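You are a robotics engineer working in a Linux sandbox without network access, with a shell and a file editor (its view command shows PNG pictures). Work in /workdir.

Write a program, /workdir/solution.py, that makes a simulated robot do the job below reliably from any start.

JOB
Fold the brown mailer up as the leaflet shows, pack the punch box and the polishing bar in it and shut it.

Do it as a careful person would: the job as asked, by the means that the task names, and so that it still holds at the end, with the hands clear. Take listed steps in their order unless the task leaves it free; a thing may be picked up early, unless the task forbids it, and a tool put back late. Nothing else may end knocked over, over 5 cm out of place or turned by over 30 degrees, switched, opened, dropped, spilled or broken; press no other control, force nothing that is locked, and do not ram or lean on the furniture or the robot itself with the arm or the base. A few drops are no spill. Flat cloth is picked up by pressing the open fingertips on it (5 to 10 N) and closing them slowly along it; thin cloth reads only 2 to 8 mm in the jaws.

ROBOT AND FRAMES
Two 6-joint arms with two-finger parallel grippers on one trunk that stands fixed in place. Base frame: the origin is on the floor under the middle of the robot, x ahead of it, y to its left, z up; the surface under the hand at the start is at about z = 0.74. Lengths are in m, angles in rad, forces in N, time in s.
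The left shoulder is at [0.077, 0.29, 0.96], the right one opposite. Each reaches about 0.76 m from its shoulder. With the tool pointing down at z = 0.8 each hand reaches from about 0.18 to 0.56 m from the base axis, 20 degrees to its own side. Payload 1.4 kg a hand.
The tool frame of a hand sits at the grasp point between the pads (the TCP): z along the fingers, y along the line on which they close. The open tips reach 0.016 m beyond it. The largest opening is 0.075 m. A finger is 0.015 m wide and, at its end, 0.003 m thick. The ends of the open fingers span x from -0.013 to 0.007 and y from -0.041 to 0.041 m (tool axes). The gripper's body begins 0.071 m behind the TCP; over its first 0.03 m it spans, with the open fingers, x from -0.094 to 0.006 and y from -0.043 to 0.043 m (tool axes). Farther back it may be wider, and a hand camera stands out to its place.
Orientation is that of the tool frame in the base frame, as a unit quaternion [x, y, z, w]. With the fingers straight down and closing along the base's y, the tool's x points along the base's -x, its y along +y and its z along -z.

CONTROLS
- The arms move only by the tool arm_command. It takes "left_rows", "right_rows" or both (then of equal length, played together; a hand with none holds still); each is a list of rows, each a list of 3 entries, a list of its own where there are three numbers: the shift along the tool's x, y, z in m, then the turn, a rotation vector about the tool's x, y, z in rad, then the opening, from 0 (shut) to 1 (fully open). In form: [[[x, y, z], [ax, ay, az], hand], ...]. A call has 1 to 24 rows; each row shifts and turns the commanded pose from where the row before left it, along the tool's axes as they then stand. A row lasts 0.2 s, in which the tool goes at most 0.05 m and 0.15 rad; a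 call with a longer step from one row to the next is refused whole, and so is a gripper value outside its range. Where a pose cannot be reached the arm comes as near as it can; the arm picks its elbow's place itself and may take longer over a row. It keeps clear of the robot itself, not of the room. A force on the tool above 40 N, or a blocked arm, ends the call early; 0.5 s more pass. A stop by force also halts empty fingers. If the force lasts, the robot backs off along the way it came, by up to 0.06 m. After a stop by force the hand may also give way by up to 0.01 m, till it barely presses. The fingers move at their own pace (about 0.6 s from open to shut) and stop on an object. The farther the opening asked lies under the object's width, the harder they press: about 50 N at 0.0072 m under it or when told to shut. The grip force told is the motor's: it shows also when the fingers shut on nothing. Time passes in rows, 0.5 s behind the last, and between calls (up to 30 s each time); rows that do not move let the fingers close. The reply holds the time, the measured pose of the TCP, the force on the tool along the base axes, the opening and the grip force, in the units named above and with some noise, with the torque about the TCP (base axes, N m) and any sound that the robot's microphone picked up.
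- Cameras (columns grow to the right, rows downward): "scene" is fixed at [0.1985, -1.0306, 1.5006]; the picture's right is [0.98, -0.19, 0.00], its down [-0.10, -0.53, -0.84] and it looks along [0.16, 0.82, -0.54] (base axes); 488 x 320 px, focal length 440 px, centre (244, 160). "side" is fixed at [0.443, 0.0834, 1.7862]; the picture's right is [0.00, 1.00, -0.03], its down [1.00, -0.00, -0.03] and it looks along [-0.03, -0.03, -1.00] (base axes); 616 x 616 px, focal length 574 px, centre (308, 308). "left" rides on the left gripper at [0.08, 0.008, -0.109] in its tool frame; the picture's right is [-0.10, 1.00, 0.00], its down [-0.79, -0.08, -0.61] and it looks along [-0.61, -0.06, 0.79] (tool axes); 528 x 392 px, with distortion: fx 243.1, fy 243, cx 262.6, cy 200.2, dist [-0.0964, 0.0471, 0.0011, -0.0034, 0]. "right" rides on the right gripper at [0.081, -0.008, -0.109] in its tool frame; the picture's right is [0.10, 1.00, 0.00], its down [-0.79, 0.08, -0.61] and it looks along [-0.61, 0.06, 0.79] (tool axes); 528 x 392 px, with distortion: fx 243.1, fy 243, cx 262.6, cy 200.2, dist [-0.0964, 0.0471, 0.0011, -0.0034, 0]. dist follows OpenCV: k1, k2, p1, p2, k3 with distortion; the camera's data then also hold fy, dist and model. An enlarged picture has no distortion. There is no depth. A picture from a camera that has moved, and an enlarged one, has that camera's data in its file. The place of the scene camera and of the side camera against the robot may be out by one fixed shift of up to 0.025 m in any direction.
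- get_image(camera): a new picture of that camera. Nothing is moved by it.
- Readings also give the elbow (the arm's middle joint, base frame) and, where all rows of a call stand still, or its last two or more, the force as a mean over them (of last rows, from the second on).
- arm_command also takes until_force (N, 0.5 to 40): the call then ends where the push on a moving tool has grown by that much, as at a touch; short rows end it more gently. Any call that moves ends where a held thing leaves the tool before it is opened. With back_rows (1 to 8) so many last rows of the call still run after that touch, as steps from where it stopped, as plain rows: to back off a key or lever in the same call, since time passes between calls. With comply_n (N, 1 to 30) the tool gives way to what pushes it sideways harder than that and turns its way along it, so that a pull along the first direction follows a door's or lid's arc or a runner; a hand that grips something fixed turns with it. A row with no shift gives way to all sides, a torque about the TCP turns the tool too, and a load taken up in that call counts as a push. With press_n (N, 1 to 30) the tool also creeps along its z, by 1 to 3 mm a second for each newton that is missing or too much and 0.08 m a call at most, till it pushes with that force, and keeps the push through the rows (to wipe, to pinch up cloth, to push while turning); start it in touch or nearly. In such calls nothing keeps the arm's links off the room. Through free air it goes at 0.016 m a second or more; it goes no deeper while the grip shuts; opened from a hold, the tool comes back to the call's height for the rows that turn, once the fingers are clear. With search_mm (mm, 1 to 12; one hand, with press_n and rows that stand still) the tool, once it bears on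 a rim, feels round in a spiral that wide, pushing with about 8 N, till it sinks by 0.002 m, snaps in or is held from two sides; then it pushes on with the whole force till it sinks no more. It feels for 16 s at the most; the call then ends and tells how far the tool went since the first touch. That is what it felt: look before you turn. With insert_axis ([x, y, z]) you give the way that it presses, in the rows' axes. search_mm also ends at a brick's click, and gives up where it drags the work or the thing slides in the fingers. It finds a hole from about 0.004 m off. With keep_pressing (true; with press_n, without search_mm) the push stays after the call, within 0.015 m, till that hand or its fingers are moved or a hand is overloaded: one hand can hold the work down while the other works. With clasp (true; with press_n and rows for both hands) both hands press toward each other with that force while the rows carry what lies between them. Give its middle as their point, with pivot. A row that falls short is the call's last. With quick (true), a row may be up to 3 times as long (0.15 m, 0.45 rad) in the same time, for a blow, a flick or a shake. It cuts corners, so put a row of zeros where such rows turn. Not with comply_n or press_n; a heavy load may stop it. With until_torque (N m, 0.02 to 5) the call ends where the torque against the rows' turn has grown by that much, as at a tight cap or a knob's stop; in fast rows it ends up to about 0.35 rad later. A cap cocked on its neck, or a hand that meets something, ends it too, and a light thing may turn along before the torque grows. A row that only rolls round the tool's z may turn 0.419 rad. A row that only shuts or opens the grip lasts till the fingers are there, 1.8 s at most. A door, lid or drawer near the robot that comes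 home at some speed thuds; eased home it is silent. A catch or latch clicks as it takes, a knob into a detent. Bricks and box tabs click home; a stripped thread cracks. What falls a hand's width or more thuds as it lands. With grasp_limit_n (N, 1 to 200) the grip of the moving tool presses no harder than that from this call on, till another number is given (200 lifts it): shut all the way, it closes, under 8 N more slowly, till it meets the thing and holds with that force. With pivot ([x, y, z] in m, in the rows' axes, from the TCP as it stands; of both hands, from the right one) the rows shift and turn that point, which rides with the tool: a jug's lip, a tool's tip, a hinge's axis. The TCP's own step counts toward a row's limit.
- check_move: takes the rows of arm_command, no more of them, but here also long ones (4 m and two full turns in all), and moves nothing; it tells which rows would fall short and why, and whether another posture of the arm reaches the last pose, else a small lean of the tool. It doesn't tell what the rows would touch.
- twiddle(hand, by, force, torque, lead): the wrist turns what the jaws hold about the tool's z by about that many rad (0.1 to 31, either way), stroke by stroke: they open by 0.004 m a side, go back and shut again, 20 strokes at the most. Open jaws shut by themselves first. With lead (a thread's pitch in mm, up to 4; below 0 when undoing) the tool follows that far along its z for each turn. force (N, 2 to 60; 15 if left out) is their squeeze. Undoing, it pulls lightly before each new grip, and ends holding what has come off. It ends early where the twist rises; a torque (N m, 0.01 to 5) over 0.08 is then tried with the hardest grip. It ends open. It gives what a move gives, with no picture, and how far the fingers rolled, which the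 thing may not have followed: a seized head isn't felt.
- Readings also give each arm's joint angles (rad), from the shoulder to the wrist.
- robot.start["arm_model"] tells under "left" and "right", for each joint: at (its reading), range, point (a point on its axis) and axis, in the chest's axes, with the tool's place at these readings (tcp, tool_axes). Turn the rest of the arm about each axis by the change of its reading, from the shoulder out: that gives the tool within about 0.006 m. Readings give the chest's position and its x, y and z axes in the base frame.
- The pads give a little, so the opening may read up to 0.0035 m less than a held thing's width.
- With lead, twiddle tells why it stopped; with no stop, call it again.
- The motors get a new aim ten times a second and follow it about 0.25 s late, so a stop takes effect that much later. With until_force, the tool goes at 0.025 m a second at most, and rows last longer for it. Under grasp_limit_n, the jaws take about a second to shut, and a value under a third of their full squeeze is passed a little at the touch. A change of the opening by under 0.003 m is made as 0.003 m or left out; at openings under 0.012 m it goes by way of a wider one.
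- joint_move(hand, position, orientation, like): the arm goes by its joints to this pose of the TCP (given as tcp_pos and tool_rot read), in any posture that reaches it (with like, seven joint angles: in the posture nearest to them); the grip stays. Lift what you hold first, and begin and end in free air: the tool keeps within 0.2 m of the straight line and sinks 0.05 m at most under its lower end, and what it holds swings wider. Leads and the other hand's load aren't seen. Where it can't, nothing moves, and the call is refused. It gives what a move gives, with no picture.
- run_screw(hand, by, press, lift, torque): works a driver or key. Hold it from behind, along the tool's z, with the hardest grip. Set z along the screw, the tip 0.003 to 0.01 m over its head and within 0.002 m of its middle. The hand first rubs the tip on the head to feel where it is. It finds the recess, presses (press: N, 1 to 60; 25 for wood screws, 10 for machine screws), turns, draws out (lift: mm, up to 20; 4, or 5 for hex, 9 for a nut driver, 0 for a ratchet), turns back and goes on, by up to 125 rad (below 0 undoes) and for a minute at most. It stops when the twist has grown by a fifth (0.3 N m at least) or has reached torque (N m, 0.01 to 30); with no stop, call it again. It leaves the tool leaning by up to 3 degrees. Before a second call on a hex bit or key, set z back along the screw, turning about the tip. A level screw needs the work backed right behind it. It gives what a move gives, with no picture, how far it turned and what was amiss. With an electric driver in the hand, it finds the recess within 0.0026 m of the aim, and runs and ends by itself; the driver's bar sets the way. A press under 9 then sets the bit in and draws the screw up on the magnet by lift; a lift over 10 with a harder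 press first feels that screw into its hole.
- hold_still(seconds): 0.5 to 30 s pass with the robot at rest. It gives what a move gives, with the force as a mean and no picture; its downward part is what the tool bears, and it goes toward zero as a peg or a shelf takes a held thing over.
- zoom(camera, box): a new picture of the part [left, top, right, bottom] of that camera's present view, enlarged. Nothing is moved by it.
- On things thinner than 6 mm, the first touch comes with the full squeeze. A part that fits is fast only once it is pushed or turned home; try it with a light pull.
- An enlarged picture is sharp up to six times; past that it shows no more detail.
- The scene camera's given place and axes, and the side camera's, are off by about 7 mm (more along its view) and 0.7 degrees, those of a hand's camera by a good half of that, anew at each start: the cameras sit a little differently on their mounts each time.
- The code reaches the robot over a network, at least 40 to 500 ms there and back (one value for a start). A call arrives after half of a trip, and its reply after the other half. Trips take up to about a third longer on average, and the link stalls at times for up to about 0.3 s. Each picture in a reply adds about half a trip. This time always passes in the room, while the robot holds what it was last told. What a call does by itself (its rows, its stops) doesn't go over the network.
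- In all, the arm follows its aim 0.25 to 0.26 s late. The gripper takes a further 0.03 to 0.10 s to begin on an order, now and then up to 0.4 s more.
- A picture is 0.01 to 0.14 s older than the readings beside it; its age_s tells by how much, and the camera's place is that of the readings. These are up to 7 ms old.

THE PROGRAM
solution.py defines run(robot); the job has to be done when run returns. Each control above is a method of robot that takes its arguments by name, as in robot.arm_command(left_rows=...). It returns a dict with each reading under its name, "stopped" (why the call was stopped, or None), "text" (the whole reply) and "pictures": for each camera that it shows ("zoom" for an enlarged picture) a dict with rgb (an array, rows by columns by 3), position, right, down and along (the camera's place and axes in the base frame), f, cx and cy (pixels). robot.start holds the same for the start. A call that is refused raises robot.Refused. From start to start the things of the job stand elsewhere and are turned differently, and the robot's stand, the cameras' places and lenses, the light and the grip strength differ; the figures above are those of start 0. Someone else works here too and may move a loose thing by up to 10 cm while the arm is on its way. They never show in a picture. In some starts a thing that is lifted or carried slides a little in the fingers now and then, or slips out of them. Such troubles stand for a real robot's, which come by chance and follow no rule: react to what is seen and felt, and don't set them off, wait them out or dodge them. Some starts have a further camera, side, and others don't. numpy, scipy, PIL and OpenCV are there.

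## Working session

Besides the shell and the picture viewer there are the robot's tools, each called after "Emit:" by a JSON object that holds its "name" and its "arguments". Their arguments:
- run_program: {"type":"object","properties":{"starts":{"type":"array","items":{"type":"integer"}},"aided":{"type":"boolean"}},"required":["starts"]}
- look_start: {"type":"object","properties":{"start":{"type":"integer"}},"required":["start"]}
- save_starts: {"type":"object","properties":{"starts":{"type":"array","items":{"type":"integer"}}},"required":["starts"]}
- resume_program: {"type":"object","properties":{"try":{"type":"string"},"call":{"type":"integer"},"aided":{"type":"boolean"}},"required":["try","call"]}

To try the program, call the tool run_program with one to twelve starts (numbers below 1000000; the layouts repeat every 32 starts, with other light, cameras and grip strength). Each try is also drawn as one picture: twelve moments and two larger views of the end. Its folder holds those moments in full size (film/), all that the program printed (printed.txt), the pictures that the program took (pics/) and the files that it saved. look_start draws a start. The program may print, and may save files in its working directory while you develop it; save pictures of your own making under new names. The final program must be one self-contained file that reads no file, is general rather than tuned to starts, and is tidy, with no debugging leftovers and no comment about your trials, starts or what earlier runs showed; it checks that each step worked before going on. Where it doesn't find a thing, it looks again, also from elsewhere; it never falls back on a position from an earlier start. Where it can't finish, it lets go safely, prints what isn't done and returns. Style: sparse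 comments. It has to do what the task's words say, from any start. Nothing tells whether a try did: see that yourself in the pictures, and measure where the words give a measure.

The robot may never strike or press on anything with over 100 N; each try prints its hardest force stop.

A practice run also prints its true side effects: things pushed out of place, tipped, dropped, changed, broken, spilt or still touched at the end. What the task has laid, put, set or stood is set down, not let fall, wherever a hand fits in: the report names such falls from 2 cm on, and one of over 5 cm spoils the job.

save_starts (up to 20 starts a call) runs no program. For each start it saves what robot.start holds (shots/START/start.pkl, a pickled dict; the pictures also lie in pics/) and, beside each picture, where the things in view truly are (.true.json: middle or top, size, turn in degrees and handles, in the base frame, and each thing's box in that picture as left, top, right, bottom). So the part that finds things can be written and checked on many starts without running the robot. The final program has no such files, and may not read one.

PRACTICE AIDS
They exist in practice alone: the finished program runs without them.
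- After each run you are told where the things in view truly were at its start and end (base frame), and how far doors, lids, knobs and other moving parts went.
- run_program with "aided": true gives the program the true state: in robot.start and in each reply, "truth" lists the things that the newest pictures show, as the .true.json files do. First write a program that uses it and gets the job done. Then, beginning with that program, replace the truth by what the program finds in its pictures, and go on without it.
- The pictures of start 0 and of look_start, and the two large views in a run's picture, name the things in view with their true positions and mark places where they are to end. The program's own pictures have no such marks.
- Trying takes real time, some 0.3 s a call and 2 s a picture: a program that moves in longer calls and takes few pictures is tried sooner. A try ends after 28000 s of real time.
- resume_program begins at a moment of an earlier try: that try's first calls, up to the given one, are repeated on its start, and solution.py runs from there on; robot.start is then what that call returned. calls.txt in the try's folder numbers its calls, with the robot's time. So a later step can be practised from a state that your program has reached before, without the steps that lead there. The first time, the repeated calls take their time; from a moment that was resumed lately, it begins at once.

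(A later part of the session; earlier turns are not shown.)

```bash
cd /workdir; cat dev/steps.py; echo ------; cat dev/m.py
```

```text
EDGE=.30
def park(b,*hs):
    b.play(**{h:b.swing(h,A(.33,.3*SIDE[h],.95),aim(h,50,15),0) for h in hs or SIDE})
def look(b,h,tag='look'):
    park(b); b.pic('side'); show(b,tag); return seen(b,h)
def rise(b,h,z=.06): return b.line(h,W(F=Z3),W(b.nom[h][0]+UP*z),f=4)
def hold(b,h,p,R,F=Z3,g=0,push=13):
    p=p-corner(R,UP,g)+UP*HALF
    return b.swing(h,p+UP*.09,R,g)+b.line(h,p+UP*.015)+b.line(h,W(p),W(F=F-UP*push),v=.006,f=4)
def drag(b,goal):
    for _ in range(8):
        B=seen(b,R_); turn=(goal[2]-B.pose[2]+180)%360-180; c=B.P(0,20,0); off=B.to(goal).P(0,20,0)-c
        if abs(turn)<7 and np.linalg.norm(off)<.015: break
        turn=np.clip(turn*1.7+np.clip(turn*2,-12,12),-80,80); off=off*min(1.5,.1/np.linalg.norm(off))
        R={h:aim(h,45,25) for h in SIDE}; at=lambda h,t:c+off*t+Rz(turn*(t-.5))@A(0,.085*SIDE[h],0)
        b.play(**{h:hold(b,h,at(h,0),R[h],push=5) for h in SIDE})
        b.play(**{h:b.line(h,*[W(at(h,t)-corner(R[h],UP)+UP*HALF,F=-5*UP+2.2*unit(at(h,t)-at(h,t-.01)),a=dict(pose=goal)) for t in np.linspace(0,1,16)[1:]]) for h in SIDE})
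        show(b,'drag',L,R_); b.play(**{h:rise(b,h,.02) for h in SIDE})
def nick(b,B):
    h=B.h; o=OTHER[h]; N=9
    b.run(o,hold(b,o,B.P(0,85,0),aim(o,90,30,90),F=B.D(0,4,0),g=0,push=17))
    R=aim(h,90,4,90); P=lambda a,d=0:B.to(lid=a).P(0,249.5+d,-1,'tuck')+B.D(0,.003,0)
    b.run(h,b.swing(h,P(0,6)+UP*.06,R)+b.line(h,P(0,6)+UP*.012)+b.line(h,P(0,6)-UP*.002,W(P(0,-8)-UP*.001),W(P(0),F=B.D(0,-N,-2.5)),v=.004)); show(b,'edge',h,o)
    for aa in((2,5,8,12),(16,20,25),(30,36),(42,48)):
        b.go(h,*[W(P(a),F=B.to(lid=a).D(0,-N,min(1.6,a*.08),'lid'),a=dict(lid=a)) for a in aa],v=.008); show(b,f'lift{aa[-1]}',h)
    b.go(h,W(P(35),F=B.D(0,-3,0)),W(P(25,10),F=Z3,a=dict(lid=15)),P(25,30)); b.run(o,rise(b,o))
def back_off(b,h,d,g=None,up=0):
    p,R,_=b.nom[h]; return b.line(h,W(F=Z3,g=g),W(),W(),W(p-R[:,2]*d+UP*up),f=3.5)
def enter(b,h,w,g,d=.05,way=None,up=.06):
    p=w.p-(w.R[:,2] if way is None else way)*d
    return b.swing(h,p+UP*up,w.R,g)+b.line(h,p)+b.line(h,W(w.p,a=w.a),v=.015)
def shut(b,h): return b.line(h,W(g=0),W(),W(),W(),W())
def raise_front(b,B):
    h=B.h; o=OTHER[h]; R=aim(h,70,30)
    b.run(h,b.swing(h,B.P(0,150,0)+UP*.09,R,0)+b.line(h,B.P(0,150,20,'lid'))+b.line(h,B.P(0,150,4),W(F=-6*UP),v=.006)); show(b,'rock',h)
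    G=lambda a,**k:B.to(front=a,lift=k.pop('lift',0)).grip('front',30,-72,110,1,**k)
    b.run(o,enter(b,o,G(30,lift=19),.8,.06,B.D(0,1,0))); show(b,'in',o)
    b.run(o,shut(b,o)); show(b,'shut',o); b.run(h,rise(b,h)); show(b,'free',o)
    b.go(o,G(40,lift=8),*[G(a,F=-5*UP) for a in(50,60,70,80,90,100)],v=.01); show(b,'up',o); b.wait(2)
    b.go(o,*[G(a,F=-2*UP) for a in(90,80,70,58)]); show(b,'rest',o); b.run(o,back_off(b,o,.06,.3))
def mix(p,q,t): return tuple(A(*p)+(A(*q)-A(*p))*t)
def over_front(b,B,x):
    h=B.h; o=OTHER[h]; m=-B.m; y0=90-90*m; a0=B['front']
    G=lambda a,pose=None,**k:B.to(pose,front=a).grip('front',30,-72,100,1,**k)
    b.run(o,enter(b,o,G(a0),.4)); b.run(o,shut(b,o)); show(b,'shut',o)
    p1=(x,-.1*m,y0+20*m); p2=(x,.04*m,y0-27*m)
    b.go(o,*[G(a0+(90-a0)*t,mix(B.pose,p1,t),F=-3*UP) for t in np.linspace(0,1,8)[1:]],v=.02); show(b,'slid',o)
    b.go(o,*[G(a,p1,F=-6*UP) for a in(100,110,120,128,134,138)],v=.01); show(b,'over',o); b.wait(7); show(b,'waited',o)
    b.go(o,*[G(a,p1,F=-2*UP) for a in(125,110,95,80)]); show(b,'rest',o)
    b.go(o,*[G(80,mix(p1,p2,t),F=-1*UP) for t in np.linspace(0,1,10)[1:]],v=.02); show(b,'carried',o); b.run(o,back_off(b,o,.06,.3))
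def raise_back(b,B):
    h=B.h; o=OTHER[h]
    if b.n<48: b.run(o,hold(b,o,B.to(h=o).P(130,0,0),aim(o,90,55,60),push=11))
    G=lambda a,lid=8,**k:B.to(back=a,lid=lid,tuck=0,pose=k.pop('pose',None),lift=k.pop('lift',0)).grip('tuck',-10,215,-140,-1,**k)
    w=G(22); w.p=B.P(-10,215,0,'tuck'); w.a=None
    if b.n<48: b.run(h,enter(b,h,w,.6,.06,B.D(-.5,-.87,0,'tuck'))); show(b,'in',h); b.run(h,shut(b,h)); show(b,'shut',h)
    F=lambda a,f:B.to(back=a).D(0,0,f,'back')
    if b.n<48: b.go(h,*[G(a,l,F=F(a,1.8)) for a,l in((18,14),(25,16),(35,18),(45,18),(55,18),(65,18),(75,16),(85,16),(95,14),(105,14),(115,12),(122,12))]); show(b,'up',h,o)
    b.go(h,W(F=A(0,0,-3.5)+B.D(0,-1,0))); b.run(o,back_off(b,o,.05)+b.swing(o,A(.33,.3*SIDE[o],.95),aim(o,50,15),0)); show(b,'alone',h)
    for aa in(((128,10),(134,8)),((140,6),(144,4))): b.go(h,*[G(a,l,F=-4.5*UP+B.D(0,-.5,0)) for a,l in aa]); show(b,'over',h)
    b.wait(7); show(b,'waited',h)
    b.go(h,*[G(a,12,F=-UP*(a-82)/16) for a in(130,115,100,90,84)]); show(b,'rest',h); p1=(.44,0,-90)
    b.go(h,*[G(84,12,pose=mix(B.pose,p1,t)) for t in np.linspace(0,1,10)[1:]],v=.015); show(b,'turned',h); b.run(h,back_off(b,h,.06,.4))
def ear(b,B,s):
    h=B.h; o=OTHER[h]; k='fear' if s<0 else 'bear'
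    def K(a,F=0):
        C=B.to(**{k:a}); n=C.D(0,0,-1,k); R=aim(h,np.interp(a,(0,90,150),(65,60,72) if s<0 else (80,60,58)),52,np.interp(a,(90,140),(90,102)))
        return W(C.P(np.interp(a,(60,140),(109,105)),s*np.interp(a,(90,146),(66,66) if s<0 else (63,56)),-1.5,k)-corner(R,n),R,0,-F*n,C.hint())
    w=K(-22); w.a=None; b.run(h,enter(b,h,w,0,.04,B.D(-1,0,-.3)))
    for aa in((-5,8,20,35),(50,65,80,95),(110,125,137,146)):
        b.go(h,*[K(a,np.interp(a,(0,17),(0,2.7))) for a in aa],v=.008); show(b,k,h)
    b.wait(4); b.go(h,*[K(a,np.interp(a,(85,150),(0,2.7))) for a in(135,120,105,90,75)],v=.015); b.go(h,b.nom[h][0]+B.D(.045,0,.03)); show(b,'out')
def steady(b,B,o,push=7,turn=None,d=122,v=-80):
    a=max(85,B["front"]); C=B.to(h=o); G=lambda a,pose=None,**k:C.to(pose,front=a).grip('front',38,v,d,1,**k)
    goal=B.pose if turn is None else (.44,0,-90-SIDE[o]*turn)
    b.run(o,enter(b,o,G(B['front']),.4)+shut(b,o)+b.line(o,*[G(a,mix(B.pose,goal,t),F=-UP) for t in(.25,.5,.75,1) if turn is not None],G(a,goal,F=-push*UP),v=.015)); return B.to(goal,front=a)
def ears(b,B):
    h=B.h; o=OTHER[h]; a0=B['front']; B=steady(b,B,o); show(b,'steady',o)
    for s in(-1,1): ear(b,B,s)
    b.go(o,B.to(fear=90,bear=90).to(h=o,front=a0).grip('front',38,-80,122,1,F=-UP))
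    b.play(**{o:back_off(b,o,.07,.3),h:rise(b,h,.08)})
def posture(B,lean,tilt):
    """Jaws across the side wall; the tool leans in from the side and away from the robot."""
    z0=B.D(-sin(lean),0,-cos(lean)); v=B.D(0,1,0); z=z0*cos(tilt)+v*sin(tilt); x=z0*sin(tilt)-v*cos(tilt)
    return np.stack([x,np.cross(z,x),z],1)
def lid_grip(B,o,back,lid,F=None,rock=0,pose=None): return B.to(pose,h=o,back=back,lid=lid,rock=-rock,lift=95*sin(rock)).grip('lid',56,150,212,-1,F=F)
def take_lid(b,B,o,turn):
    a0,l0=B['back'],B['lid']; goal=(.44,0,-90-SIDE[o]*turn)
    b.run(o,enter(b,o,lid_grip(B,o,a0,l0),.45,.08,up=.03)+shut(b,o)); show(b,'lid',o)
    b.go(o,*[lid_grip(B,o,a0,l0,Z3,pose=mix(B.pose,goal,t)) for t in(.25,.5,.75,1)],v=.015); return B.to(goal)
def upright(b,B,o):
    l0=B['lid']; v=B.D(0,1,0); S=lambda *a:lid_grip(B,o,*a)
    return b.line(o,S(88,l0+7,-UP),S(92,l0+5,-4*UP),W(F=-11*UP-v),S(92,6,-11*UP-1.8*v),S(92,-3,-11*UP-2.5*v),v=.008)
def side(b,B):
    h=B.h; o=OTHER[h]; B=take_lid(b,B,o,-4); S=lambda rock:lid_grip(B0,o,B0['back'],B0['lid'],Z3,rock); B0=B; v0=22
    B=B.to(back=90,lid=0)
    def K(a,r,v,lean,tilt,gap,F):
        C=B.to(outer=a[0],top=a[1],inner=a[2]); n=C.D(0,0,-1,'inner'); R=posture(B,lean,tilt); y=B.D(-cos(lean),0,sin(lean))
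        p=C.P(144.2+r,v,-1.5,'inner')-R[:,0]*(.0015-.0055*np.clip(R[:,0]@n/.08,-1,1))-y*(gap/2e3+.003*(y@n<0))
        return W(p,R,gap/75,-F*n,C.hint())
    b.go(o,S(8),S(16)); show(b,'tilt',o)
    w=W(B.P(190,v0*1.1,6),posture(B,55,0)); b.run(h,enter(b,h,w,0,.03,B.D(-1,0,0))); show(b,'under',h)
    b.play(**{h:b.line(h,K((12,1,1),44,v0,55,0,0,1),v=.008),o:b.line(o,S(8),S(0))}); b.run(o,upright(b,B0,o)); show(b,'down',h,o)
    b.go(h,*[K((a,5,4),38,v*v0,l,t,0,1.7) for a,v,l,t in((25,.8,55,4),(40,.6,55,10),(55,.4,52,16),(70,.2,48,21),(88,0,45,25))],v=.015); show(b,'up',h,o)
    if seen(b,h)['outer']<80 and not DRY: raise RuntimeError('not up')
    b.go(h,*[K((90,8,6),38,0,l,27,g,2) for l,g in((44,10),(43,20),(42,30),(41,40),(40,50),(40,60))]); show(b,'open',h)
    b.go(h,*[K((92,t,i),36,0,l,t_,g,3.5) for t,i,l,g,t_ in((25,10,40,62,29),(45,12,38,64,32),(65,14,35,66,35),(80,16,32,66,38))],v=.012); show(b,'over',h,o)
    b.go(h,*[K((91,t,i),36,0,l,t_,g,3.5) for t,i,g,l,t_ in((88,22,56,24,39),(90,35,47,16,39),(90,48,38,10,39))],v=.012); show(b,'down',h,o); return B
def seat(b,B):
    h=B.h; R=posture(B,0,36); K=lambda g,z,F=0,o=None:W(B.P(79.5-g/2,0,z),R,o,F*B.D(0,.28,-1),B.to(outer=90,top=90,inner=90).hint())
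    def S(t): N=seen(b,h); show(b,t,h); print('   ',N['outer'],N['top'],N['inner'],b.r[h+'_finger_force'],b.r[h+'_opening'])
    if b.n!=114:
        b.go(h,K(33,29,2,33/75),K(25,25,1,25/75),W()); S('near')
        soft(b,b.run,h,b.line(h,K(20,23,0,0),K(12,22,0),*[W()]*6),grasp_limit_n=32); S('squeezed')
    for gap in(8.3,7.6,7):
        b.run(h,b.line(h,K(10,22,0,.27),W(),W(),K(10,17),W()),grasp_limit_n=200); S('open')
        soft(b,b.run,h,b.line(h,W(g=gap/75),*[W()]*4)); S('light')
        r=b.run(h,b.line(h,K(10,14,24),W(),W(),f=4)); S('pushed'); b.run(h,b.line(h,W(F=Z3),f=4))
        if 'click' in r.get('heard',''): break
    b.go(h,W(g=.4),W(),W(),W()); S('open'); b.run(h,back_off(b,h,.07))
def lock(b,B):
    h=B.h; R=posture(B,0,34); p=B.P(72,-6,61)-corner(R,UP)
    b.run(h,b.swing(h,p+UP*.03,R,0)+b.line(h,p+UP*.012)+b.line(h,p,v=.006)+b.line(h,W(F=B.D(0,6,-25)),W(),f=4)); show(b,'press',h); b.run(h,b.line(h,W(F=Z3),f=4)+rise(b,h,.04)); show(b,'locked')
def drop_lid(b,B,o):
    goal=(.44,0,-90); b.go(o,lid_grip(B,o,90,8,-3*UP),*[lid_grip(B,o,90,10,Z3,pose=mix(B.pose,goal,t)) for t in np.linspace(0,1,7)[1:]],v=.015); b.run(o,back_off(b,o,.08,.45))
def unsteady(b,B,o): b.run(o,back_off(b,o,.07,.3))
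def room(h,p,R):
    q=true_ik(h,CAL[h],p-R@TIP,R)
    return -1 if q is None else min(np.min(q-QLO),np.min(QHI-q),q[2]-BEND-.15)
def present(b,B,goal=None):
    park(b,B.h); o=OTHER[B.h]; goal=goal or(.42,.04*SIDE[o],-90-SIDE[o]*19); l0=B['lid'] or 8
    b.go(o,lid_grip(B,o,89,l0,-UP),*[lid_grip(B,o,89,l0,-UP,pose=mix(B.pose,goal,t)) for t in np.linspace(0,1,7)[1:]],v=.015); B=B.to(goal,back=89,lid=0); v=B.D(0,1,0)
    b.go(o,W(F=-11*UP-v),lid_grip(B,o,92,-3,-11*UP-2.5*v),v=.008); show(b,'present',o); return B
def pack(b,B,name,z):
    h=B.h; t=b.truth[name]; c=A(*t['centre'][:2],TABLE); best=None; m=-B.m
    for flip,lean,tilt in itertools.product((0,180),(20,28,35),(0,-6,6,-12,12)):
        R=Rz(t['yaw']+flip)@Rx(tilt)@Ry(-lean)@DOWN; p=c+UP*(.007+.018*abs(sin(tilt))*.5)+R[:,2]*A(1,1,0)*.006
        sc=min(.3,room(h,p,R),room(h,p+UP*.07,R))-abs(tilt+6*m)*.006-abs(lean-35)*.006
        if best is None or sc>best[0]: best=sc,p,R,lean,tilt
    sc,p,R,lean,tilt=best; print(name,round(sc,2),lean,tilt)
    b.run(h,b.swing(h,p+UP*.1,R,.85)+b.line(h,p+UP*.03)+b.line(h,p,v=.012)); b.run(h,shut(b,h),grasp_limit_n=30); print('held',b.r[h+'_opening'],b.r[h+'_finger_force'])
    def Q(v,up,tilt): R=Rz(B.pose[2]+90+3*m)@Ry(-tilt)@aim(h,90,35); return W(B.P(0,v,z+8.5+up)+B.D(-.0035,0,0),R)
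    w=Q(-60,110-z,14); b.run(h,b.line(h,p+UP*.11)+b.swing(h,w.p+B.D(.13,-.02,.02),w.R)+b.line(h,w.p)+b.line(h,Q(-10,85-z,14),Q(3,55-z,12),v=.015)); show(b,'over',h); print(b.truth[name])
    b.run(h,b.line(h,Q(5,14,8),v=.01)+b.line(h,Q(5,0,6.5),W(F=-3*UP),W(),v=.005)); show(b,'down',h)
    b.run(h,b.line(h,W(F=Z3,g=.58),W(),W())+b.line(h,Q(5,14,8),Q(3,55-z,12),Q(-10,85-z,14),Q(-60,110-z,14),v=.015),grasp_limit_n=200); b.pic(h); show(b,'out',h); print(b.truth[name])
def jaws_along(B,lean,tilt):
    """Jaws across the lid's creases; the tool leans in from the side and away from the robot."""
    y=B.D(0,cos(tilt),sin(tilt)); n=B.D(0,sin(tilt),-cos(tilt)); w=B.D(1,0,0); z=n*cos(lean)-w*sin(lean); x=n*sin(lean)+w*cos(lean)
    return np.stack([x,np.cross(z,x),z],1),y
def sweep(b,B,k,K,a,end,r,F,most):
    """Pushes a flap round its crease; the push follows what the flap turns out to need."""
    h=B.h; side=0; last=a
    def frame(a): C=B.to(**{k:a}); return C.D(0,0,1,k),C.D(*((0,1,0) if k=='tuck' else (1,0,0)),k)
    for _ in range(16):
        goal=min(end,max(a+17,28)); ws=[]
        for x in np.linspace(last,goal,2+int(abs(goal-last)/9))[1:]:
            w=K(x); t,rho=frame(x); w.F=F*t*np.interp(x,(0,17,32,60),(0,1,1,.68))+side*rho; ws.append(w)
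        b.braced(h,*ws,v=.01); last=goal; J=b.Jt(h,ik(h,*b.pose(h))); C=(J/KP)@J.T; e=b.tip(h)[0]-b.nom[h][0]
        a=goal+np.degrees(np.arctan2(e@t,r+e@rho)); print(f'  {k} {goal:.0f} {a:.0f} true {seen(b,h)[k]:.0f} er{e@rho*1e3:.0f} F{F:.1f} {side:.1f}')
        if a>end-5: return F*.68
        F=np.clip(F-np.clip(.7*(e@t)/(t@C@t),-1.2,1.5),.5,most); side=np.clip(.7*side-.35*(e@rho)/(rho@C@rho),-1,1)
    raise RuntimeError('stuck')
def tuck(b,B):
    h=B.h; G=lambda t,v=230,**k:B.to(tuck=t).grip('tuck',18,v,-135,-1,**k); w=G(B['tuck']); p=w.p-w.R[:,2]*.065
    b.run(h,b.line(h,b.nom[h][0]+UP*.05)+b.swing(h,p+B.D(.06,-.02,0),w.R,.4)+b.line(h,p)+b.line(h,w.p,v=.015)+shut(b,h)); show(b,'shut',h)
    b.go(h,*[G(t) for t in(15,30,45,60,72)],v=.012); show(b,'bent',h,OTHER[h]); R=b.nom[h][1]; n=B.to(tuck=72).D(0,0,1,'tuck')
    def K(a,gap=32,F=0):
        C=B.to(tuck=a); return W(C.P(20,236,-1.5,'tuck')+n*gap/2e3,R,gap/75,F*C.D(0,0,1,'tuck'),C.hint())
    b.go(h,K(72,16,1.5),K(70,32,2),W(),v=.006); show(b,'open',h)
    sweep(b,B,'tuck',K,70,124,.036,6.2,9); b.wait(2); show(b,'waited',h)
    b.go(h,K(105,32,2),K(85,32,1),K(60,32),v=.012); show(b,'eased',h)
    b.go(h,G(66,220,g=.4),v=.008); b.run(h,shut(b,h)); show(b,'held',h); return B.to(tuck=66)
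def wing(b,B):
    h=B.h; y=B.D(0,0,1,'lid'); z=B.D(-sin(72),-cos(72),0,'lid'); x=B.D(cos(72),-sin(72),0,'lid'); R=np.stack([x,np.cross(z,x),z],1)
    def K(a,gap=None,F=0):
        C=B.to(wing=a); n=C.D(0,0,-1,'wing'); gap=np.interp(a,(30,90),(0,44)) if gap is None else gap
        p=C.P(98,np.interp(a,(100,150),(158,150)),-1.5,'wing')-x*(.0015-.0055*np.clip(x@n/.08,-1,1))-y*(gap/2e3+.003*(y@n<0))
        return W(p,R,gap/75,-F*n,C.hint())
    w=K(-22); w.a=None; b.run(h,enter(b,h,w,0,.04,B.D(-1,0,.3))); F=sweep(b,B,'wing',K,-22,105,.031,3.3,6)
    b.braced(h,K(118,39,F*.7),K(130,33,F*.3),K(142,26),K(152,20),K(163,14),v=.01); show(b,'squeezed',h)
    b.wait(3); b.go(h,*[K(a,g) for a,g in((140,30),(120,40),(100,46),(75,46))],v=.015); b.go(h,b.nom[h][0]+B.D(.06,0,.01)); show(b,'out')
def take_tuck(b,B):
    h=B.h; C=B; w=C.grip('tuck',10,216,-105,-1); low=w
    b.run(h,b.swing(h,A(.33,.3*SIDE[h],.95),aim(h,50,15),.55)+b.swing(h,low.p-w.R[:,2]*.045+B.D(.15,0,.03),w.R,.55)+b.line(h,low.p-w.R[:,2]*.045)+b.line(h,low.p,v=.015)+b.line(h,W(w.p,g=0,a=w.a),W(),W(),W(),W())); show(b,'tuck held',h); return C
def vee(B,l,t,tilt,F,gap=None,r=32,lid=None,out=0,lean=50):
    C=B.to(lid=l,tuck=t); R,y=jaws_along(B,lean,tilt); p=C.P(25,198+r,-1.5-out,'tuck')
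    if gap is None: m=C.D(0,0,-1,'lid'); gap=(C.P(0,198,-1.5,'lid')-p)@m/(y@m)*1e3
    if lid: p=C.P(25,198-lid,-1.5,'lid')-y*gap/1e3
    return W(p+y*gap/2e3-R[:,0]*.007,R,gap/75,B.D(0,-F[1],-F[0]),C.hint())
def close_lid(b,B):
    h=B.h; l0=B['lid']; t0=B['tuck']; V=lambda *a,**k:vee(B,*a,**k)
    s=V(l0,t0,l0-25,(0,0),62,39,out=14); b.run(h,b.swing(h,s.p+B.D(.06,-.01,.04),s.R,s.g)+b.line(h,s.p+B.D(.02,0,.02),s.p))
    b.go(h,V(l0,t0,l0-25,(0,0),62,39),V(l0+6,t0+12,l0-23,(1.2,0),58,38),V(l0+12,95,l0-21,(2,0),52,37),v=.006); show(b,'pushed',h)
    b.go(h,V(l0+14,104,l0-19,(2.3,0),r=36),V(l0+15,112,l0-17,(2.3,0),r=35),V(l0+17,119,l0-13,(2.3,0),r=34),W(),v=.006); show(b,'vee',h)
    b.go(h,V(40,119,12,(2.8,.4)),v=.008); show(b,'vee',h)
    b.go(h,V(48,119,20,(2.8,.3)),V(56,119,26,(2.8,.2)),v=.006); show(b,'vee',h)
    b.go(h,V(62,119,28,(3,.2)),V(68,119,28,(3.5,.2)),v=.006); show(b,'in',h)
    b.go(h,W(g=.7),W(),W(),W(F=Z3),v=.006); show(b,'let go',h); b.go(h,b.nom[h][0]+B.D(.02,0,.07)); show(b,'off',h)
    R=aim(h,60,25); P=lambda l:B.to(lid=l).P(5,180,-1.5,'lid')-corner(R,UP)
    b.run(h,b.swing(h,P(60)+UP*.02,R,0)+b.line(h,P(65),W(P(75),F=-2*UP),W(P(91),F=-4*UP),W(F=-9*UP),v=.006)); show(b,'down',h); b.wait(20); b.run(h,rise(b,h)); show(b,'free'); b.wait(10); show(b,'later')
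------
DRY=False
def main(b):
    B=seen(b,R_); h=R_; R=aim(h,80,42); P=lambda l:B.to(lid=l).P(42,178,-1.5,'lid')-corner(R,UP)
    b.run(h,b.swing(h,P(60)+B.D(.05,0,.05),R,0)+b.line(h,P(62)+UP*.01)+b.line(h,W(P(70)),W(P(72),F=-2.5*UP),v=.006)); show(b,'on',h,L)
    b.run(L,back_off(b,L,.08,.62)); show(b,'off',h)
    b.go(h,W(P(82),F=-4*UP),W(P(91),F=-5*UP),W(F=-9*UP),v=.006); show(b,'down',h); b.wait(20); b.run(h,rise(b,h)); show(b,'free'); b.wait(10); show(b,'later'); b.pic('scene')
```

```bash
cd /workdir; cat dry.py; echo ------; cat dev/calfit.py; echo -----; cat feas.py; echo ----; cat lay.py; cat mont.py; cat ortho.py
```

```text
"""Kinematic dry run of solution.py with clearances: dry.py [start] [dx]"""
import sys,os,pickle,json,glob,io,contextlib,numpy as np
from scipy.spatial import cKDTree
n=sys.argv[1] if len(sys.argv)>1 else '15'
G={}; exec(compile(open('solution.py').read(),'solution.py','exec'),G); globals().update({k:G[k] for k in('rv','Rot','A','ik','fk','margin','PANELS','NAMES','HINGES','place','inside','LONG','SIDE','true_tool','CAL')})
G['DRY']=True; G['KP']=G['KP']*1e6
if len(sys.argv)>2: G['EDGE']=float(sys.argv[2])
def shell(x,y,z,d=9):
    g=np.stack(np.meshgrid(*[np.linspace(a,b,max(2,int((b-a)/d)+1)) for a,b in(x,y,z)],indexing='ij'),-1)
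    m=np.ones(g.shape[:3],bool); m[1:-1,1:-1,1:-1]=False; return g[m]
FIN=[]
for z in np.arange(16,-59,-3.):
    x0=np.interp(-z,(-16,10,30,45,50),(-4,-27,-44,-69,-90)); t=np.interp(-z,(-16,10,30,48),(3,6,13.5,20))
    for x in np.linspace(x0,7,int((7-x0)/5)+2): FIN+=[(x,0,z),(x,t*(1 if x>-30 else .6),z)]
FIN=np.array(FIN)
RIGID=np.vstack([shell((-94,7),(-42,42),(-101,-60)),[(-43+30*np.cos(a),30*np.sin(a),z) for a in np.arange(0,6.28,.35) for z in range(-200,-100,10)],shell((0,70),(-10,10),(-128,-116)),shell((66,106),(-26,26),(-138,-106))])
def balls(h,q):
    S,E,J,W,_,_=fk(h,q,True); u=lambda v:v/np.linalg.norm(v); n=u(np.cross([0,0,1],W-S)); k=np.cross(u(W-J),n); E=E+.057*np.cross(u(J-E),n)
    return np.array([[*(a+(c-a)*t),r] for a,c,r,m in((W+.04*k,W+.088*k,.04,3),(W,J,.032,3),(J,E,.046,12)) for t in np.linspace(0,1,m)])
def apart(a,aa,c,ca):
    ta,tc=cKDTree(a),cKDTree(c)
    return min(ta.query(c,distance_upper_bound=.06)[0].min(),(ta.query(ca[:,:3])[0]-ca[:,3]).min(),(tc.query(aa[:,:3])[0]-aa[:,3]).min(),(np.linalg.norm(aa[:,None,:3]-ca[:,:3],axis=2)-aa[:,3:]-ca[:,3]).min()-.015)
def cloud(h,p,R,o):
    q=ik(h,p,R); pt,Rt=true_tool(h,CAL[h],q); f=FIN+[0,o*500,0]; X=np.vstack([f,f*[1,-1,1],RIGID])/1e3
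    S,E,J,W,_,_=fk(h,q,True); d=pt-p
    arm=balls(h,q)
    return pt+X@Rt.T,X[:,2],arm
def panel_dist(X,Rs,ts,far=.012):
    out={}
    for i,k in enumerate(NAMES):
        Y=(X-ts[i])@Rs[i]; poly=PANELS[k][3]; Y=Y[(np.abs(Y[:,2])<far)&(Y[:,:2]>poly.min(0)-far).all(1)&(Y[:,:2]<poly.max(0)+far).all(1)]
        if not len(Y): continue
        a=poly[:,None]; e=np.roll(poly,-1,0)[:,None]-a; t=np.clip(((Y[:,:2]-a)*e).sum(2)/(e*e).sum(2),0,1)
        d=np.where(inside(poly,Y[:,:2]),0,np.linalg.norm(Y[:,:2]-a-t[...,None]*e,axis=2).min(0))
        out[k]=(np.hypot(d,np.maximum(np.abs(Y[:,2])-.0015,0))).min()
    return out
class Mock:
    def __init__(s):
        s.start=pickle.load(open(f'shots/{n}/start.pkl','rb')); T={}
        for f in glob.glob(f'shots/{n}/pics/*.true.json'):
            d=json.load(open(f))
            for t in (d if isinstance(d,list) else d['things']): T[t['name']]=t
        if os.path.exists('resume.pkl'):
            e=pickle.load(open('resume.pkl','rb')); s.start.update(e['r']); T={t['name']:t for t in e['state']['truth'].values()}
            for h,(p,R,F) in e['state']['nom'].items(): pass
        for k,v in LONG.items(): T.setdefault('brown mailer '+v,{'name':'brown mailer '+v,'now':0})
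        s.T=T; s.start['truth']=list(T.values()); s.r={k:v for k,v in s.start.items() if k!='pictures'}; s.r['stopped']=None; s.n=0
    def hint(s,a):
        for k,v in (a or {}).items():
            if k=='pose': s.T['brown mailer'].update(centre=[v[0],v[1],.741],yaw=v[2])
            else: s.T['brown mailer '+LONG[k]]['now']=v
    def arm_command(s,left_rows=None,right_rows=None,**kw):
        b=sys._getframe(1).f_locals['s']; s.n+=1; bad={}
        if not hasattr(s,'P'): s.P={h:(b.log[0]['state']['cmd'][h]) for h in SIDE}
        def note(k,d,lim):
            if d<lim: bad[k]=min(bad.get(k,9),d)
        for i in range(len(left_rows or right_rows)):
            for a in b.hint[i]: s.hint(a)
            for h,rows in(('left',left_rows),('right',right_rows)):
                if not rows: continue
                d,w,g=rows[i]; p,R=s.P[h]; assert s.n+i==1 or np.linalg.norm(d)<=.05 and np.linalg.norm(w)<=.15,(d,w)
                s.P[h]=p,R=p+R@d,R@rv(w); s.r[h+'_tcp_pos']=p.tolist(); s.r[h+'_tool_rot']=Rot.from_matrix(R).as_quat().tolist(); s.r[h+'_opening']=g*.075
                note(h[0]+' joint(mrad)',margin(h,p,R),.08)
            C={h:cloud(h,*s.P[h],s.r[h+'_opening']) for h in SIDE}; (a,_,aa),(c,_,ca)=C.values()
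            note('HANDS',apart(a,aa,c,ca),.015)
            m=s.T['brown mailer']; Rs,ts=place((*m['centre'][:2],np.radians(m['yaw'])),np.radians([s.T['brown mailer '+LONG[k]]['now'] for k in HINGES]))
            for h,(X,z,arm) in C.items():
                note(h[0]+' PLATE',np.linalg.norm(np.maximum(np.maximum(A(-.1,-.34,.84)-X,X-A(.185,.34,.875)),0),axis=1).min(),.012)
                on=X[(z<-.012)&(X[:,0]>G.get('EDGE',0)-.005)]
                if len(on): note(h[0]+' table',on[:,2].min()-.74,.008)
                for k,d in panel_dist(X[z<-.056],Rs,ts).items(): note(h[0]+' BODY-'+k,d,.005)
                for k,d in panel_dist(np.delete(arm,2,0)[:,:3],Rs,ts,.06).items(): note(h[0]+' ARM-'+k,d-.037,.005)
                if 'FIN' in os.environ:
                    for k,d in panel_dist(X[(z>=-.056)&(z<.0)],Rs,ts).items(): note(h[0]+' fin-'+k,d,.0006) if s.r[h+'_opening']>.004 or k[:3] not in('lid','win') else 0
            s.r['time']+=.2
        s.r['time']+=.7
        if bad: print(f'call {s.n} {line()}:',', '.join(f'{k} {v*1e3:.0f}' for k,v in bad.items()),file=sys.stderr)
        return dict(s.r)
    def get_image(s,camera): return dict(s.r,pictures={camera:s.start['pictures'][camera]})
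    def zoom(s,camera,box): return dict(s.r,pictures={'zoom':s.start['pictures'][camera]})
    def hold_still(s,seconds): s.r['time']+=seconds; return dict(s.r)
OFF=open('solution.py').read().split('DRY=False\n')[0].count('\n')+1
def line():
    f=sys._getframe(); o=[]
    while f:
        if f.f_code.co_filename=='solution.py' and f.f_lineno>OFF: o.append(f'{f.f_code.co_name}:{f.f_lineno-OFF}')
        f=f.f_back
    return '<'.join(o[:2])
G['Rig'].save=lambda s:None
m=Mock()
try:
    with contextlib.redirect_stdout(io.StringIO()): G['run'](m)
    print('dry ok',m.n,'calls',round(m.r['time']),'s')
except RuntimeError as e:
    import traceback; print('FAIL',e,[f'{f.name}:{f.lineno-OFF}' for f in traceback.extract_tb(e.__traceback__) if f.filename=='solution.py' and f.lineno>OFF])
------
for f in('lib','kin','model'): exec(open(f'dev/{f}.py').read())
from scipy.optimize import least_squares
def sample(im,uv): return cv2.remap(im,uv[...,0].astype('f4'),uv[...,1].astype('f4'),cv2.INTER_LINEAR,borderMode=cv2.BORDER_REPLICATE)
def truepose(T):
    T={t['name']:t for t in T}; m=T['brown mailer']; src=[(0,0)];dst=[m['centre'][:2]]
    ref={'back wall':(0,77.2),'front wall':(0,-76.8),'lid':(0,152.4),'tuck flap':(0,224)}
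    for n,s in(('left',-1),('right',1)):
        for k,v in{'back ear':(95.5,75.5),'front ear':(95.5,-75.5),'inner wall':(172.9,0),'outer wall':(108,0),'wall top':(140.8,0),'lid wing':(88.3,152.3)}.items(): ref[n+' '+k]=(s*v[0],v[1])
    for k,v in ref.items():
        if 'brown mailer '+k in T: src.append(A(*v)/1e3); dst.append(T['brown mailer '+k]['centre'][:2])
    src=np.array(src);dst=np.array(dst)
    return least_squares(lambda x:np.r_[((src@Rz(np.degrees(x[2]))[:2,:2].T+x[:2])-dst).ravel(),.02*(x[2]-np.radians(m['yaw']))],[*m['centre'][:2],np.radians(m['yaw'])]).x
def fitcam(cam,pose,wide=True):
    Rs,ts=place(pose,np.zeros(16)); m=~E_CREASE
    X=(E_POINT[m]+[0,0,HALF])@Rs[0].T+ts[0]; T=E_DIR[m]@Rs[0].T; N=np.cross(T,[0,0,1])
    im=cam.rgb.astype('f4'); Y=im[...,0]-im[...,2]*1.03
    p0,R0=cam.p.copy(),cam.R.copy(); piv=p0+R0[:,2]*.14
    def setc(x): r=rv(x[3:]); cam.R=r@R0; cam.p=piv+r@(p0-piv)+x[:3]
    x=np.zeros(6)
    for W in ((20,16,12,8,5,4,3,3) if wide else(6,4,3,3)):
        setc(x); uv=cam.project(X); t=cam.project(X+T*.001)-uv; t/=np.linalg.norm(t,axis=1)[:,None]; n=np.stack([t[:,1],-t[:,0]],1)
        n*=np.sign(np.sum(n*(cam.project(X+N*.001)-uv),1))[:,None]
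        ok=(uv>4).all(1)&(uv<cam.size-5).all(1)&((X-cam.p)@cam.R[:,2]>.03)&~((uv[:,1]>165)&(np.abs(uv[:,0]-263)<np.minimum(8+(uv[:,1]-165)*.7,np.where(uv[:,1]>285,125,75))))
        s=np.arange(-W-1,W+1.01,.5); pr=sample(Y,uv[:,None]+n[:,None]*s[:,None]); g=pr[:,:-2]-pr[:,2:]; ss=s[1:-1]
        k=np.argmax(g*np.exp(-.5*(ss/W)**2),1); k=np.clip(k,1,len(ss)-2); i=np.arange(len(k))
        w=np.exp(-.5*((ss-ss[k][:,None])/1.)**2)*np.maximum(g,0)**2; d=(w*ss).sum(1)/(w.sum(1)+1e-9); ok&=g[i,k]>12
        tgt=uv+n*d[:,None]
        def res(x): setc(x); return np.r_[np.sum((cam.project(X[ok])-tgt[ok])*n[ok],1),x[:3]/.02,x[3:]/.1]
        r=least_squares(res,x,loss='cauchy',f_scale=max(.4,W/6),x_scale=.01); x=r.x
    setc(x); e=np.full(len(X),np.nan); e[ok]=r.fun[:-6]
    sc=np.sum((cam.project(X+N*.001)-cam.project(X))*n,1)
    return x,np.mean(np.abs(r.fun[:-6])<.7),ok.sum(),uv[ok],e/sc,np.sqrt(np.diag(np.linalg.inv(r.jac.T@r.jac)))*.4
if __name__=='__main__':
  L=pickle.load(open('runs/009_start15/log.pkl','rb')); out=[]; ims=[]; E=[]
  for k,e in enumerate(L):
    if not e['cmd'] or not e['pics']: continue
    h=list(e['pics'])[0]; cam=Cam(e['pics'][h]); pose=truepose(e['truth']); r=e['r']
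    p=np.array(r[h+'_tcp_pos']); R=Rot.from_quat(r[h+'_tool_rot']).as_matrix(); p0,R0=cam.p.copy(),cam.R.copy()
    x,inl,n,uv,err,sd=fitcam(cam,pose); dR=cam.R@R0.T; tip=p+R[:,2]*.016; tip1=cam.p+dR@(tip-p0)
    print(k,h,'tip',((tip1-tip)*1e3).round(1),'z',round((tip1[2]-.743)*1e3,1),'rot',np.degrees(logm(dR)).round(1),round(inl,2),n,(sd[:3]*1e3).max().round(1))
    out.append(dict(k=k,h=h,p=p,R=R,qc=ik(h,*e['cmd'][h]),cp0=p0,cR0=R0,cp=cam.p,cR=cam.R,inl=inl,n=n,pose=pose,sd=sd))
    if inl>.6: E.append(err)
  pickle.dump((out,E),open('cal.pkl','wb'))
-----
import numpy as np,re,itertools
from scipy.spatial import cKDTree
for f in('base','kin','model','arm'): exec(open(f'dev/{f}.py').read())
RESUME={}
for f in('rig','aid'): exec(open(f'dev/{f}.py').read())
src=open('dry.py').read(); exec(src[src.index('def shell'):src.index('def cloud')])
def box(h,pose,**a): return Box(h,pose,{k:a.get(k,a.get(k[:-1],0)) for k in HINGES})
def cloud(h,w,g=0):
    g=w.g if w.g is not None else g
    p=w.p-w.R@TIP; f=FIN+[0,g*37.5,0]; X=np.vstack([f,f*[1,-1,1],RIGID])/1e3; q=ik(h,p,w.R)
    if q is None: return None
    _,E,J,W_,_,_=fk(h,q,True); arm=balls(h,q)
    return p+X@w.R.T,X[:,2],arm,margin(h,p,w.R)*57.3
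def pdist(X,B,skip=(),far=.02):
    out={}
    for i,k in enumerate(NAMES):
        if k in skip: continue
        Y=(X-B.ts[i])@B.Rs[i]; poly=PANELS[k][3]; Y=Y[(np.abs(Y[:,2])<far)&(Y[:,:2]>poly.min(0)-far).all(1)&(Y[:,:2]<poly.max(0)+far).all(1)]
        if not len(Y): continue
        a=poly[:,None]; e=np.roll(poly,-1,0)[:,None]-a; t=np.clip(((Y[:,:2]-a)*e).sum(2)/(e*e).sum(2),0,1)
        d=np.where(inside(poly,Y[:,:2]),0,np.linalg.norm(Y[:,:2]-a-t[...,None]*e,axis=2).min(0))
        out[k]=(np.hypot(d,np.maximum(np.abs(Y[:,2])-.0015,0))).min()*1e3
    return out
pl=lambda X:np.linalg.norm(np.maximum(np.maximum(A(-.1,-.34,.84)-X,X-A(.185,.34,.875)),0),axis=1).min()*1e3
def score(h,seq,touch=(),floor=-99):
    """seq: (Box, W, other hand's W or None)"""
    o={}
    def note(k,v): o[k]=min(o.get(k,999),v)
    C=[cloud(h,w) for _,w,_ in seq]
    if any(c is None for c in C): return -99,{}
    for X,z,arm,J in C:
        note('J',J-6); note('table',min((X[z<-.012,2].min()-.74)*1e3,(arm[:,2].min()-.74)*1e3-35)); note('plate',min(pl(X),pl(arm[:,:3])-35)-5)
    if min(o.values())<floor: return min(o.values()),o
    for (B,w,ow),(X,z,arm,J) in zip(seq,C):
        t=[B.name(k) for k in touch]
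        for k,d in pdist(X[z<-.058],B).items(): note(k,d)
        for k,d in pdist(np.delete(arm,2,0)[:,:3],B,far=.07).items(): note('a-'+k,d-38)
        for k,d in pdist(X[(z>=-.058)&(z<-.008)],B,t).items(): note('f-'+k,d*1.5)
        if ow is not None:
            c,_,ca,_=cloud(OTHER[h],ow)
            note('hands',1e3*apart(X,arm,c,ca)-5)
        if min(o.values())<floor: break
    return min(o.values()),o
def search(h,f,*grid,touch=(),top=5):
    res=[]
    for a in itertools.product(*grid):
        fl=sorted(r[0] for r in res)[-top] if len(res)>=top else -99
        s,o=score(h,f(*a),touch,fl); res.append((s,a,o))
    for s,a,o in sorted(res,key=lambda r:-r[0])[:top]: print(f'{s:.0f}',a,' '.join(f'{k}{v:.0f}' for k,v in o.items() if v<s+8))
def press(p,R,g=0): return W(p-corner(R,UP,g)+UP*HALF,R,g)
----
import glob,json,numpy as np
def truth(n):
    T={}
    for f in glob.glob(f'shots/{n}/pics/*.true.json'):
        d=json.load(open(f))
        for t in (d if isinstance(d,list) else d['things']): T[t['name']]=t
    return T
if __name__=='__main__':
  for n in range(32):
    T=truth(n); print(n,*[f"({T[k]['centre'][0]:.2f},{T[k]['centre'][1]:.2f},{T[k]['yaw']:.0f})" for k in('brown mailer','punch box','polishing bar')],[k for k in T if not k.startswith('brown') and k not in('punch box','polishing bar')])
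import sys,cv2,numpy as np,glob
# mont.py cols width files...
c=int(sys.argv[1]); w=int(sys.argv[2]); fs=sys.argv[3:]
ims=[cv2.imread(f) for f in fs]; ims=[cv2.resize(i,(w,int(i.shape[0]*w/i.shape[1])),interpolation=cv2.INTER_AREA if w<i.shape[1] else cv2.INTER_CUBIC) for i in ims]
for i,f in zip(ims,fs): cv2.putText(i,f.split('/')[-1][:-4],(3,16),0,.55,(0,0,255),2)
rows=[]
for k in range(0,len(ims),c):
    r=ims[k:k+c]; h=max(i.shape[0] for i in r)
    r=[np.pad(i,((0,h-i.shape[0]),(0,0),(0,0))) for i in r]; r=np.hstack(r); rows.append(np.pad(r,((0,0),(0,c*w-r.shape[1]),(0,0))))
cv2.imwrite('/workdir/pics/a.png',np.vstack(rows))
import json,pickle,glob,numpy as np,cv2
def proj(p,P):
    d=P-p['position']; x=d@p['right']; y=d@p['down']; z=d@p['along']
    return np.stack([p['cx']+p['f']*x/z,p['cy']+p['f']*y/z],-1)
ims=[]
for s in (9,27,15,4,2,3,29,14,24):
    d=pickle.load(open(f'shots/{s}/start.pkl','rb'))
    m=[t for t in json.load(open(f'shots/{s}/pics/000_side.true.json'))['things'] if t['name']=='brown mailer'][0]
    a=np.radians(m['yaw']); c=np.array(m['centre'])
    u,v=np.meshgrid(np.arange(-240,240,.333)/1000,np.arange(300,-140,-.333)/1000)
    P=c+u[...,None]*np.array([np.cos(a),np.sin(a),0])+v[...,None]*np.array([-np.sin(a),np.cos(a),0])+[0,0,.002]
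    uv=proj(d['pictures']['side'],P).astype('f4')
    im=cv2.remap(d['pictures']['side']['rgb'],uv[...,0]-.5,uv[...,1]-.5,cv2.INTER_CUBIC)
    ims.append(im)
g0=cv2.cvtColor(ims[0],cv2.COLOR_RGB2LAB)[...,2].astype('f4')
out=[]
for im in ims:
    g=cv2.cvtColor(im,cv2.COLOR_RGB2LAB)[...,2].astype('f4')
    f=lambda g:cv2.GaussianBlur(np.clip((g-138)/12,0,1),(0,0),4)
    W=np.eye(2,3,dtype='f4')
    for sg in (20,4):
      _,W=cv2.findTransformECC(cv2.GaussianBlur(f(g0),(0,0),sg),cv2.GaussianBlur(f(g),(0,0),sg),W,cv2.MOTION_AFFINE,(3,50,1e-5),None,1)
    print(W.ravel())
    out.append(cv2.warpAffine(im,W,im.shape[1::-1],flags=cv2.WARP_INVERSE_MAP|cv2.INTER_LINEAR).astype('f4'))
im=np.mean(out,0).astype('u1')[...,::-1].copy()
for x in range(-240,240,20):
    X=int((x+240)/.333); cv2.line(im,(X,0),(X,12),(0,255,255),1); cv2.putText(im,str(x),(X-12,25),0,.4,(0,255,255))
for y in range(-140,300,20):
    Y=int((300-y)/.333); cv2.line(im,(0,Y),(12,Y),(0,255,255),1); cv2.putText(im,str(y),(14,Y+4),0,.4,(0,255,255))
cv2.imwrite('pics/a.png',im)
```

```bash
cd /workdir; ls runs | tail -45 | tr '\n' ' '; echo; ls runs/060_start15 runs/060_start15/film runs/060_start15/pics; python3 lay.py; python3 mont.py 2 800 start0/pics/000_scene.png start0/pics/000_side.png start0/pics/000_left.png start0/pics/000_right.png
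```

```text
017_start15 018_start15 019_start15 020_start15 021_start15 022_start15 023_start15 024_start15 025_start15 026_start15 027_start15 028_start15 029_start15 030_start15 031_start15 032_start15 033_start15 034_start15 035_start15 036_start15 037_start15 038_start15 039_start15 040_start15 041_start15 042_start15 043_start15 044_start15 045_start15 046_start15 047_start15 048_start15 049_start15 050_start15 051_start15 052_start15 053_start15 054_start15 055_start15 056_start15 057_start15 058_start15 059_start15 060_start15 061_start15 
runs/060_start15:
calls.txt
film
film.png
log.pkl
pics
printed.txt
solution.py

runs/060_start15/film:
00_446s.png
01_472s.png
02_472s.png
03_497s.png
04_497s.png
05_524s.png
06_524s.png
07_552s.png
08_552s.png
09_563s.png
10_563s.png
11_563s.png

runs/060_start15/pics:
282_side.json
282_side.png
283_scene.json
283_scene.png
0 (0.44,0.01,-121) (0.47,0.32,-146) (0.35,-0.27,19) []
1 (0.45,-0.02,11) (0.34,0.34,-161) (0.56,-0.21,-111) ['white tray']
2 (0.41,-0.04,-61) (0.50,0.19,14) (0.47,-0.42,-55) ['white tray', 'battery cover', 'battery cell', 'cell block']
3 (0.55,0.11,133) (0.63,0.29,-179) (0.53,-0.28,-59) ['white tray']
4 (0.43,-0.04,149) (0.49,0.29,-6) (0.58,-0.26,-81) []
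5 (0.39,0.10,-166) (0.50,0.29,179) (0.27,-0.24,76) ['battery cover', 'battery cell']
6 (0.35,-0.05,-134) (0.28,0.16,22) (0.33,-0.35,156) []
7 (0.41,0.09,-171) (0.44,0.38,0) (0.49,-0.24,-50) []
8 (0.41,0.07,-97) (0.42,0.36,125) (0.43,-0.29,-141) []
9 (0.45,-0.01,-111) (0.44,0.36,62) (0.62,-0.19,4) ['battery cover', 'white tray', 'battery cell', 'cell block']
10 (0.41,-0.04,-49) (0.35,0.27,-157) (0.32,-0.34,123) []
11 (0.49,-0.10,30) (0.47,0.25,44) (0.50,-0.39,42) ['white tray']
12 (0.51,0.18,-173) (0.52,0.36,-102) (0.43,-0.17,123) ['battery cover']
13 (0.44,0.07,52) (0.51,0.34,-148) (0.37,-0.19,99) ['battery cover']
14 (0.45,-0.08,-109) (0.50,0.28,-52) (0.46,-0.39,148) ['battery cover', 'white tray', 'battery cell', 'cell block']
15 (0.43,0.01,-82) (0.43,0.32,-140) (0.53,-0.29,-51) []
16 (0.47,0.01,-126) (0.52,0.25,177) (0.51,-0.38,-110) []
17 (0.46,0.03,-68) (0.43,0.30,-24) (0.57,-0.36,110) []
18 (0.40,0.05,-77) (0.45,0.42,173) (0.35,-0.28,-74) []
19 (0.45,-0.12,-43) (0.38,0.14,132) (0.40,-0.36,-95) []
20 (0.47,-0.21,10) (0.41,0.25,5) (0.43,-0.44,-121) ['white tray']
21 (0.42,-0.01,149) (0.36,0.24,-128) (0.34,-0.31,11) []
22 (0.41,-0.10,-102) (0.61,0.18,-27) (0.54,-0.33,105) ['battery cover']
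23 (0.35,-0.11,118) (0.31,0.32,-155) (0.29,-0.31,-124) []
24 (0.43,0.04,-73) (0.63,0.30,-88) (0.45,-0.24,-76) ['white tray', 'battery cover', 'battery cell', 'cell block']
25 (0.45,-0.07,-134) (0.40,0.12,-49) (0.41,-0.36,-78) ['battery cover', 'battery cell']
26 (0.39,-0.12,-106) (0.37,0.16,-42) (0.30,-0.41,-90) []
27 (0.42,0.11,-111) (0.50,0.37,-33) (0.53,-0.17,124) ['white tray']
28 (0.46,0.03,156) (0.44,0.28,172) (0.46,-0.30,-50) ['battery cover']
29 (0.43,0.00,-76) (0.50,0.27,63) (0.64,-0.24,7) ['battery cover', 'white tray', 'battery cell', 'cell block']
30 (0.40,0.13,-111) (0.45,0.42,91) (0.40,-0.26,54) []
31 (0.40,0.04,-93) (0.51,0.28,7) (0.36,-0.22,-171) ['battery cover', 'white tray', 'battery cell', 'cell block']
```

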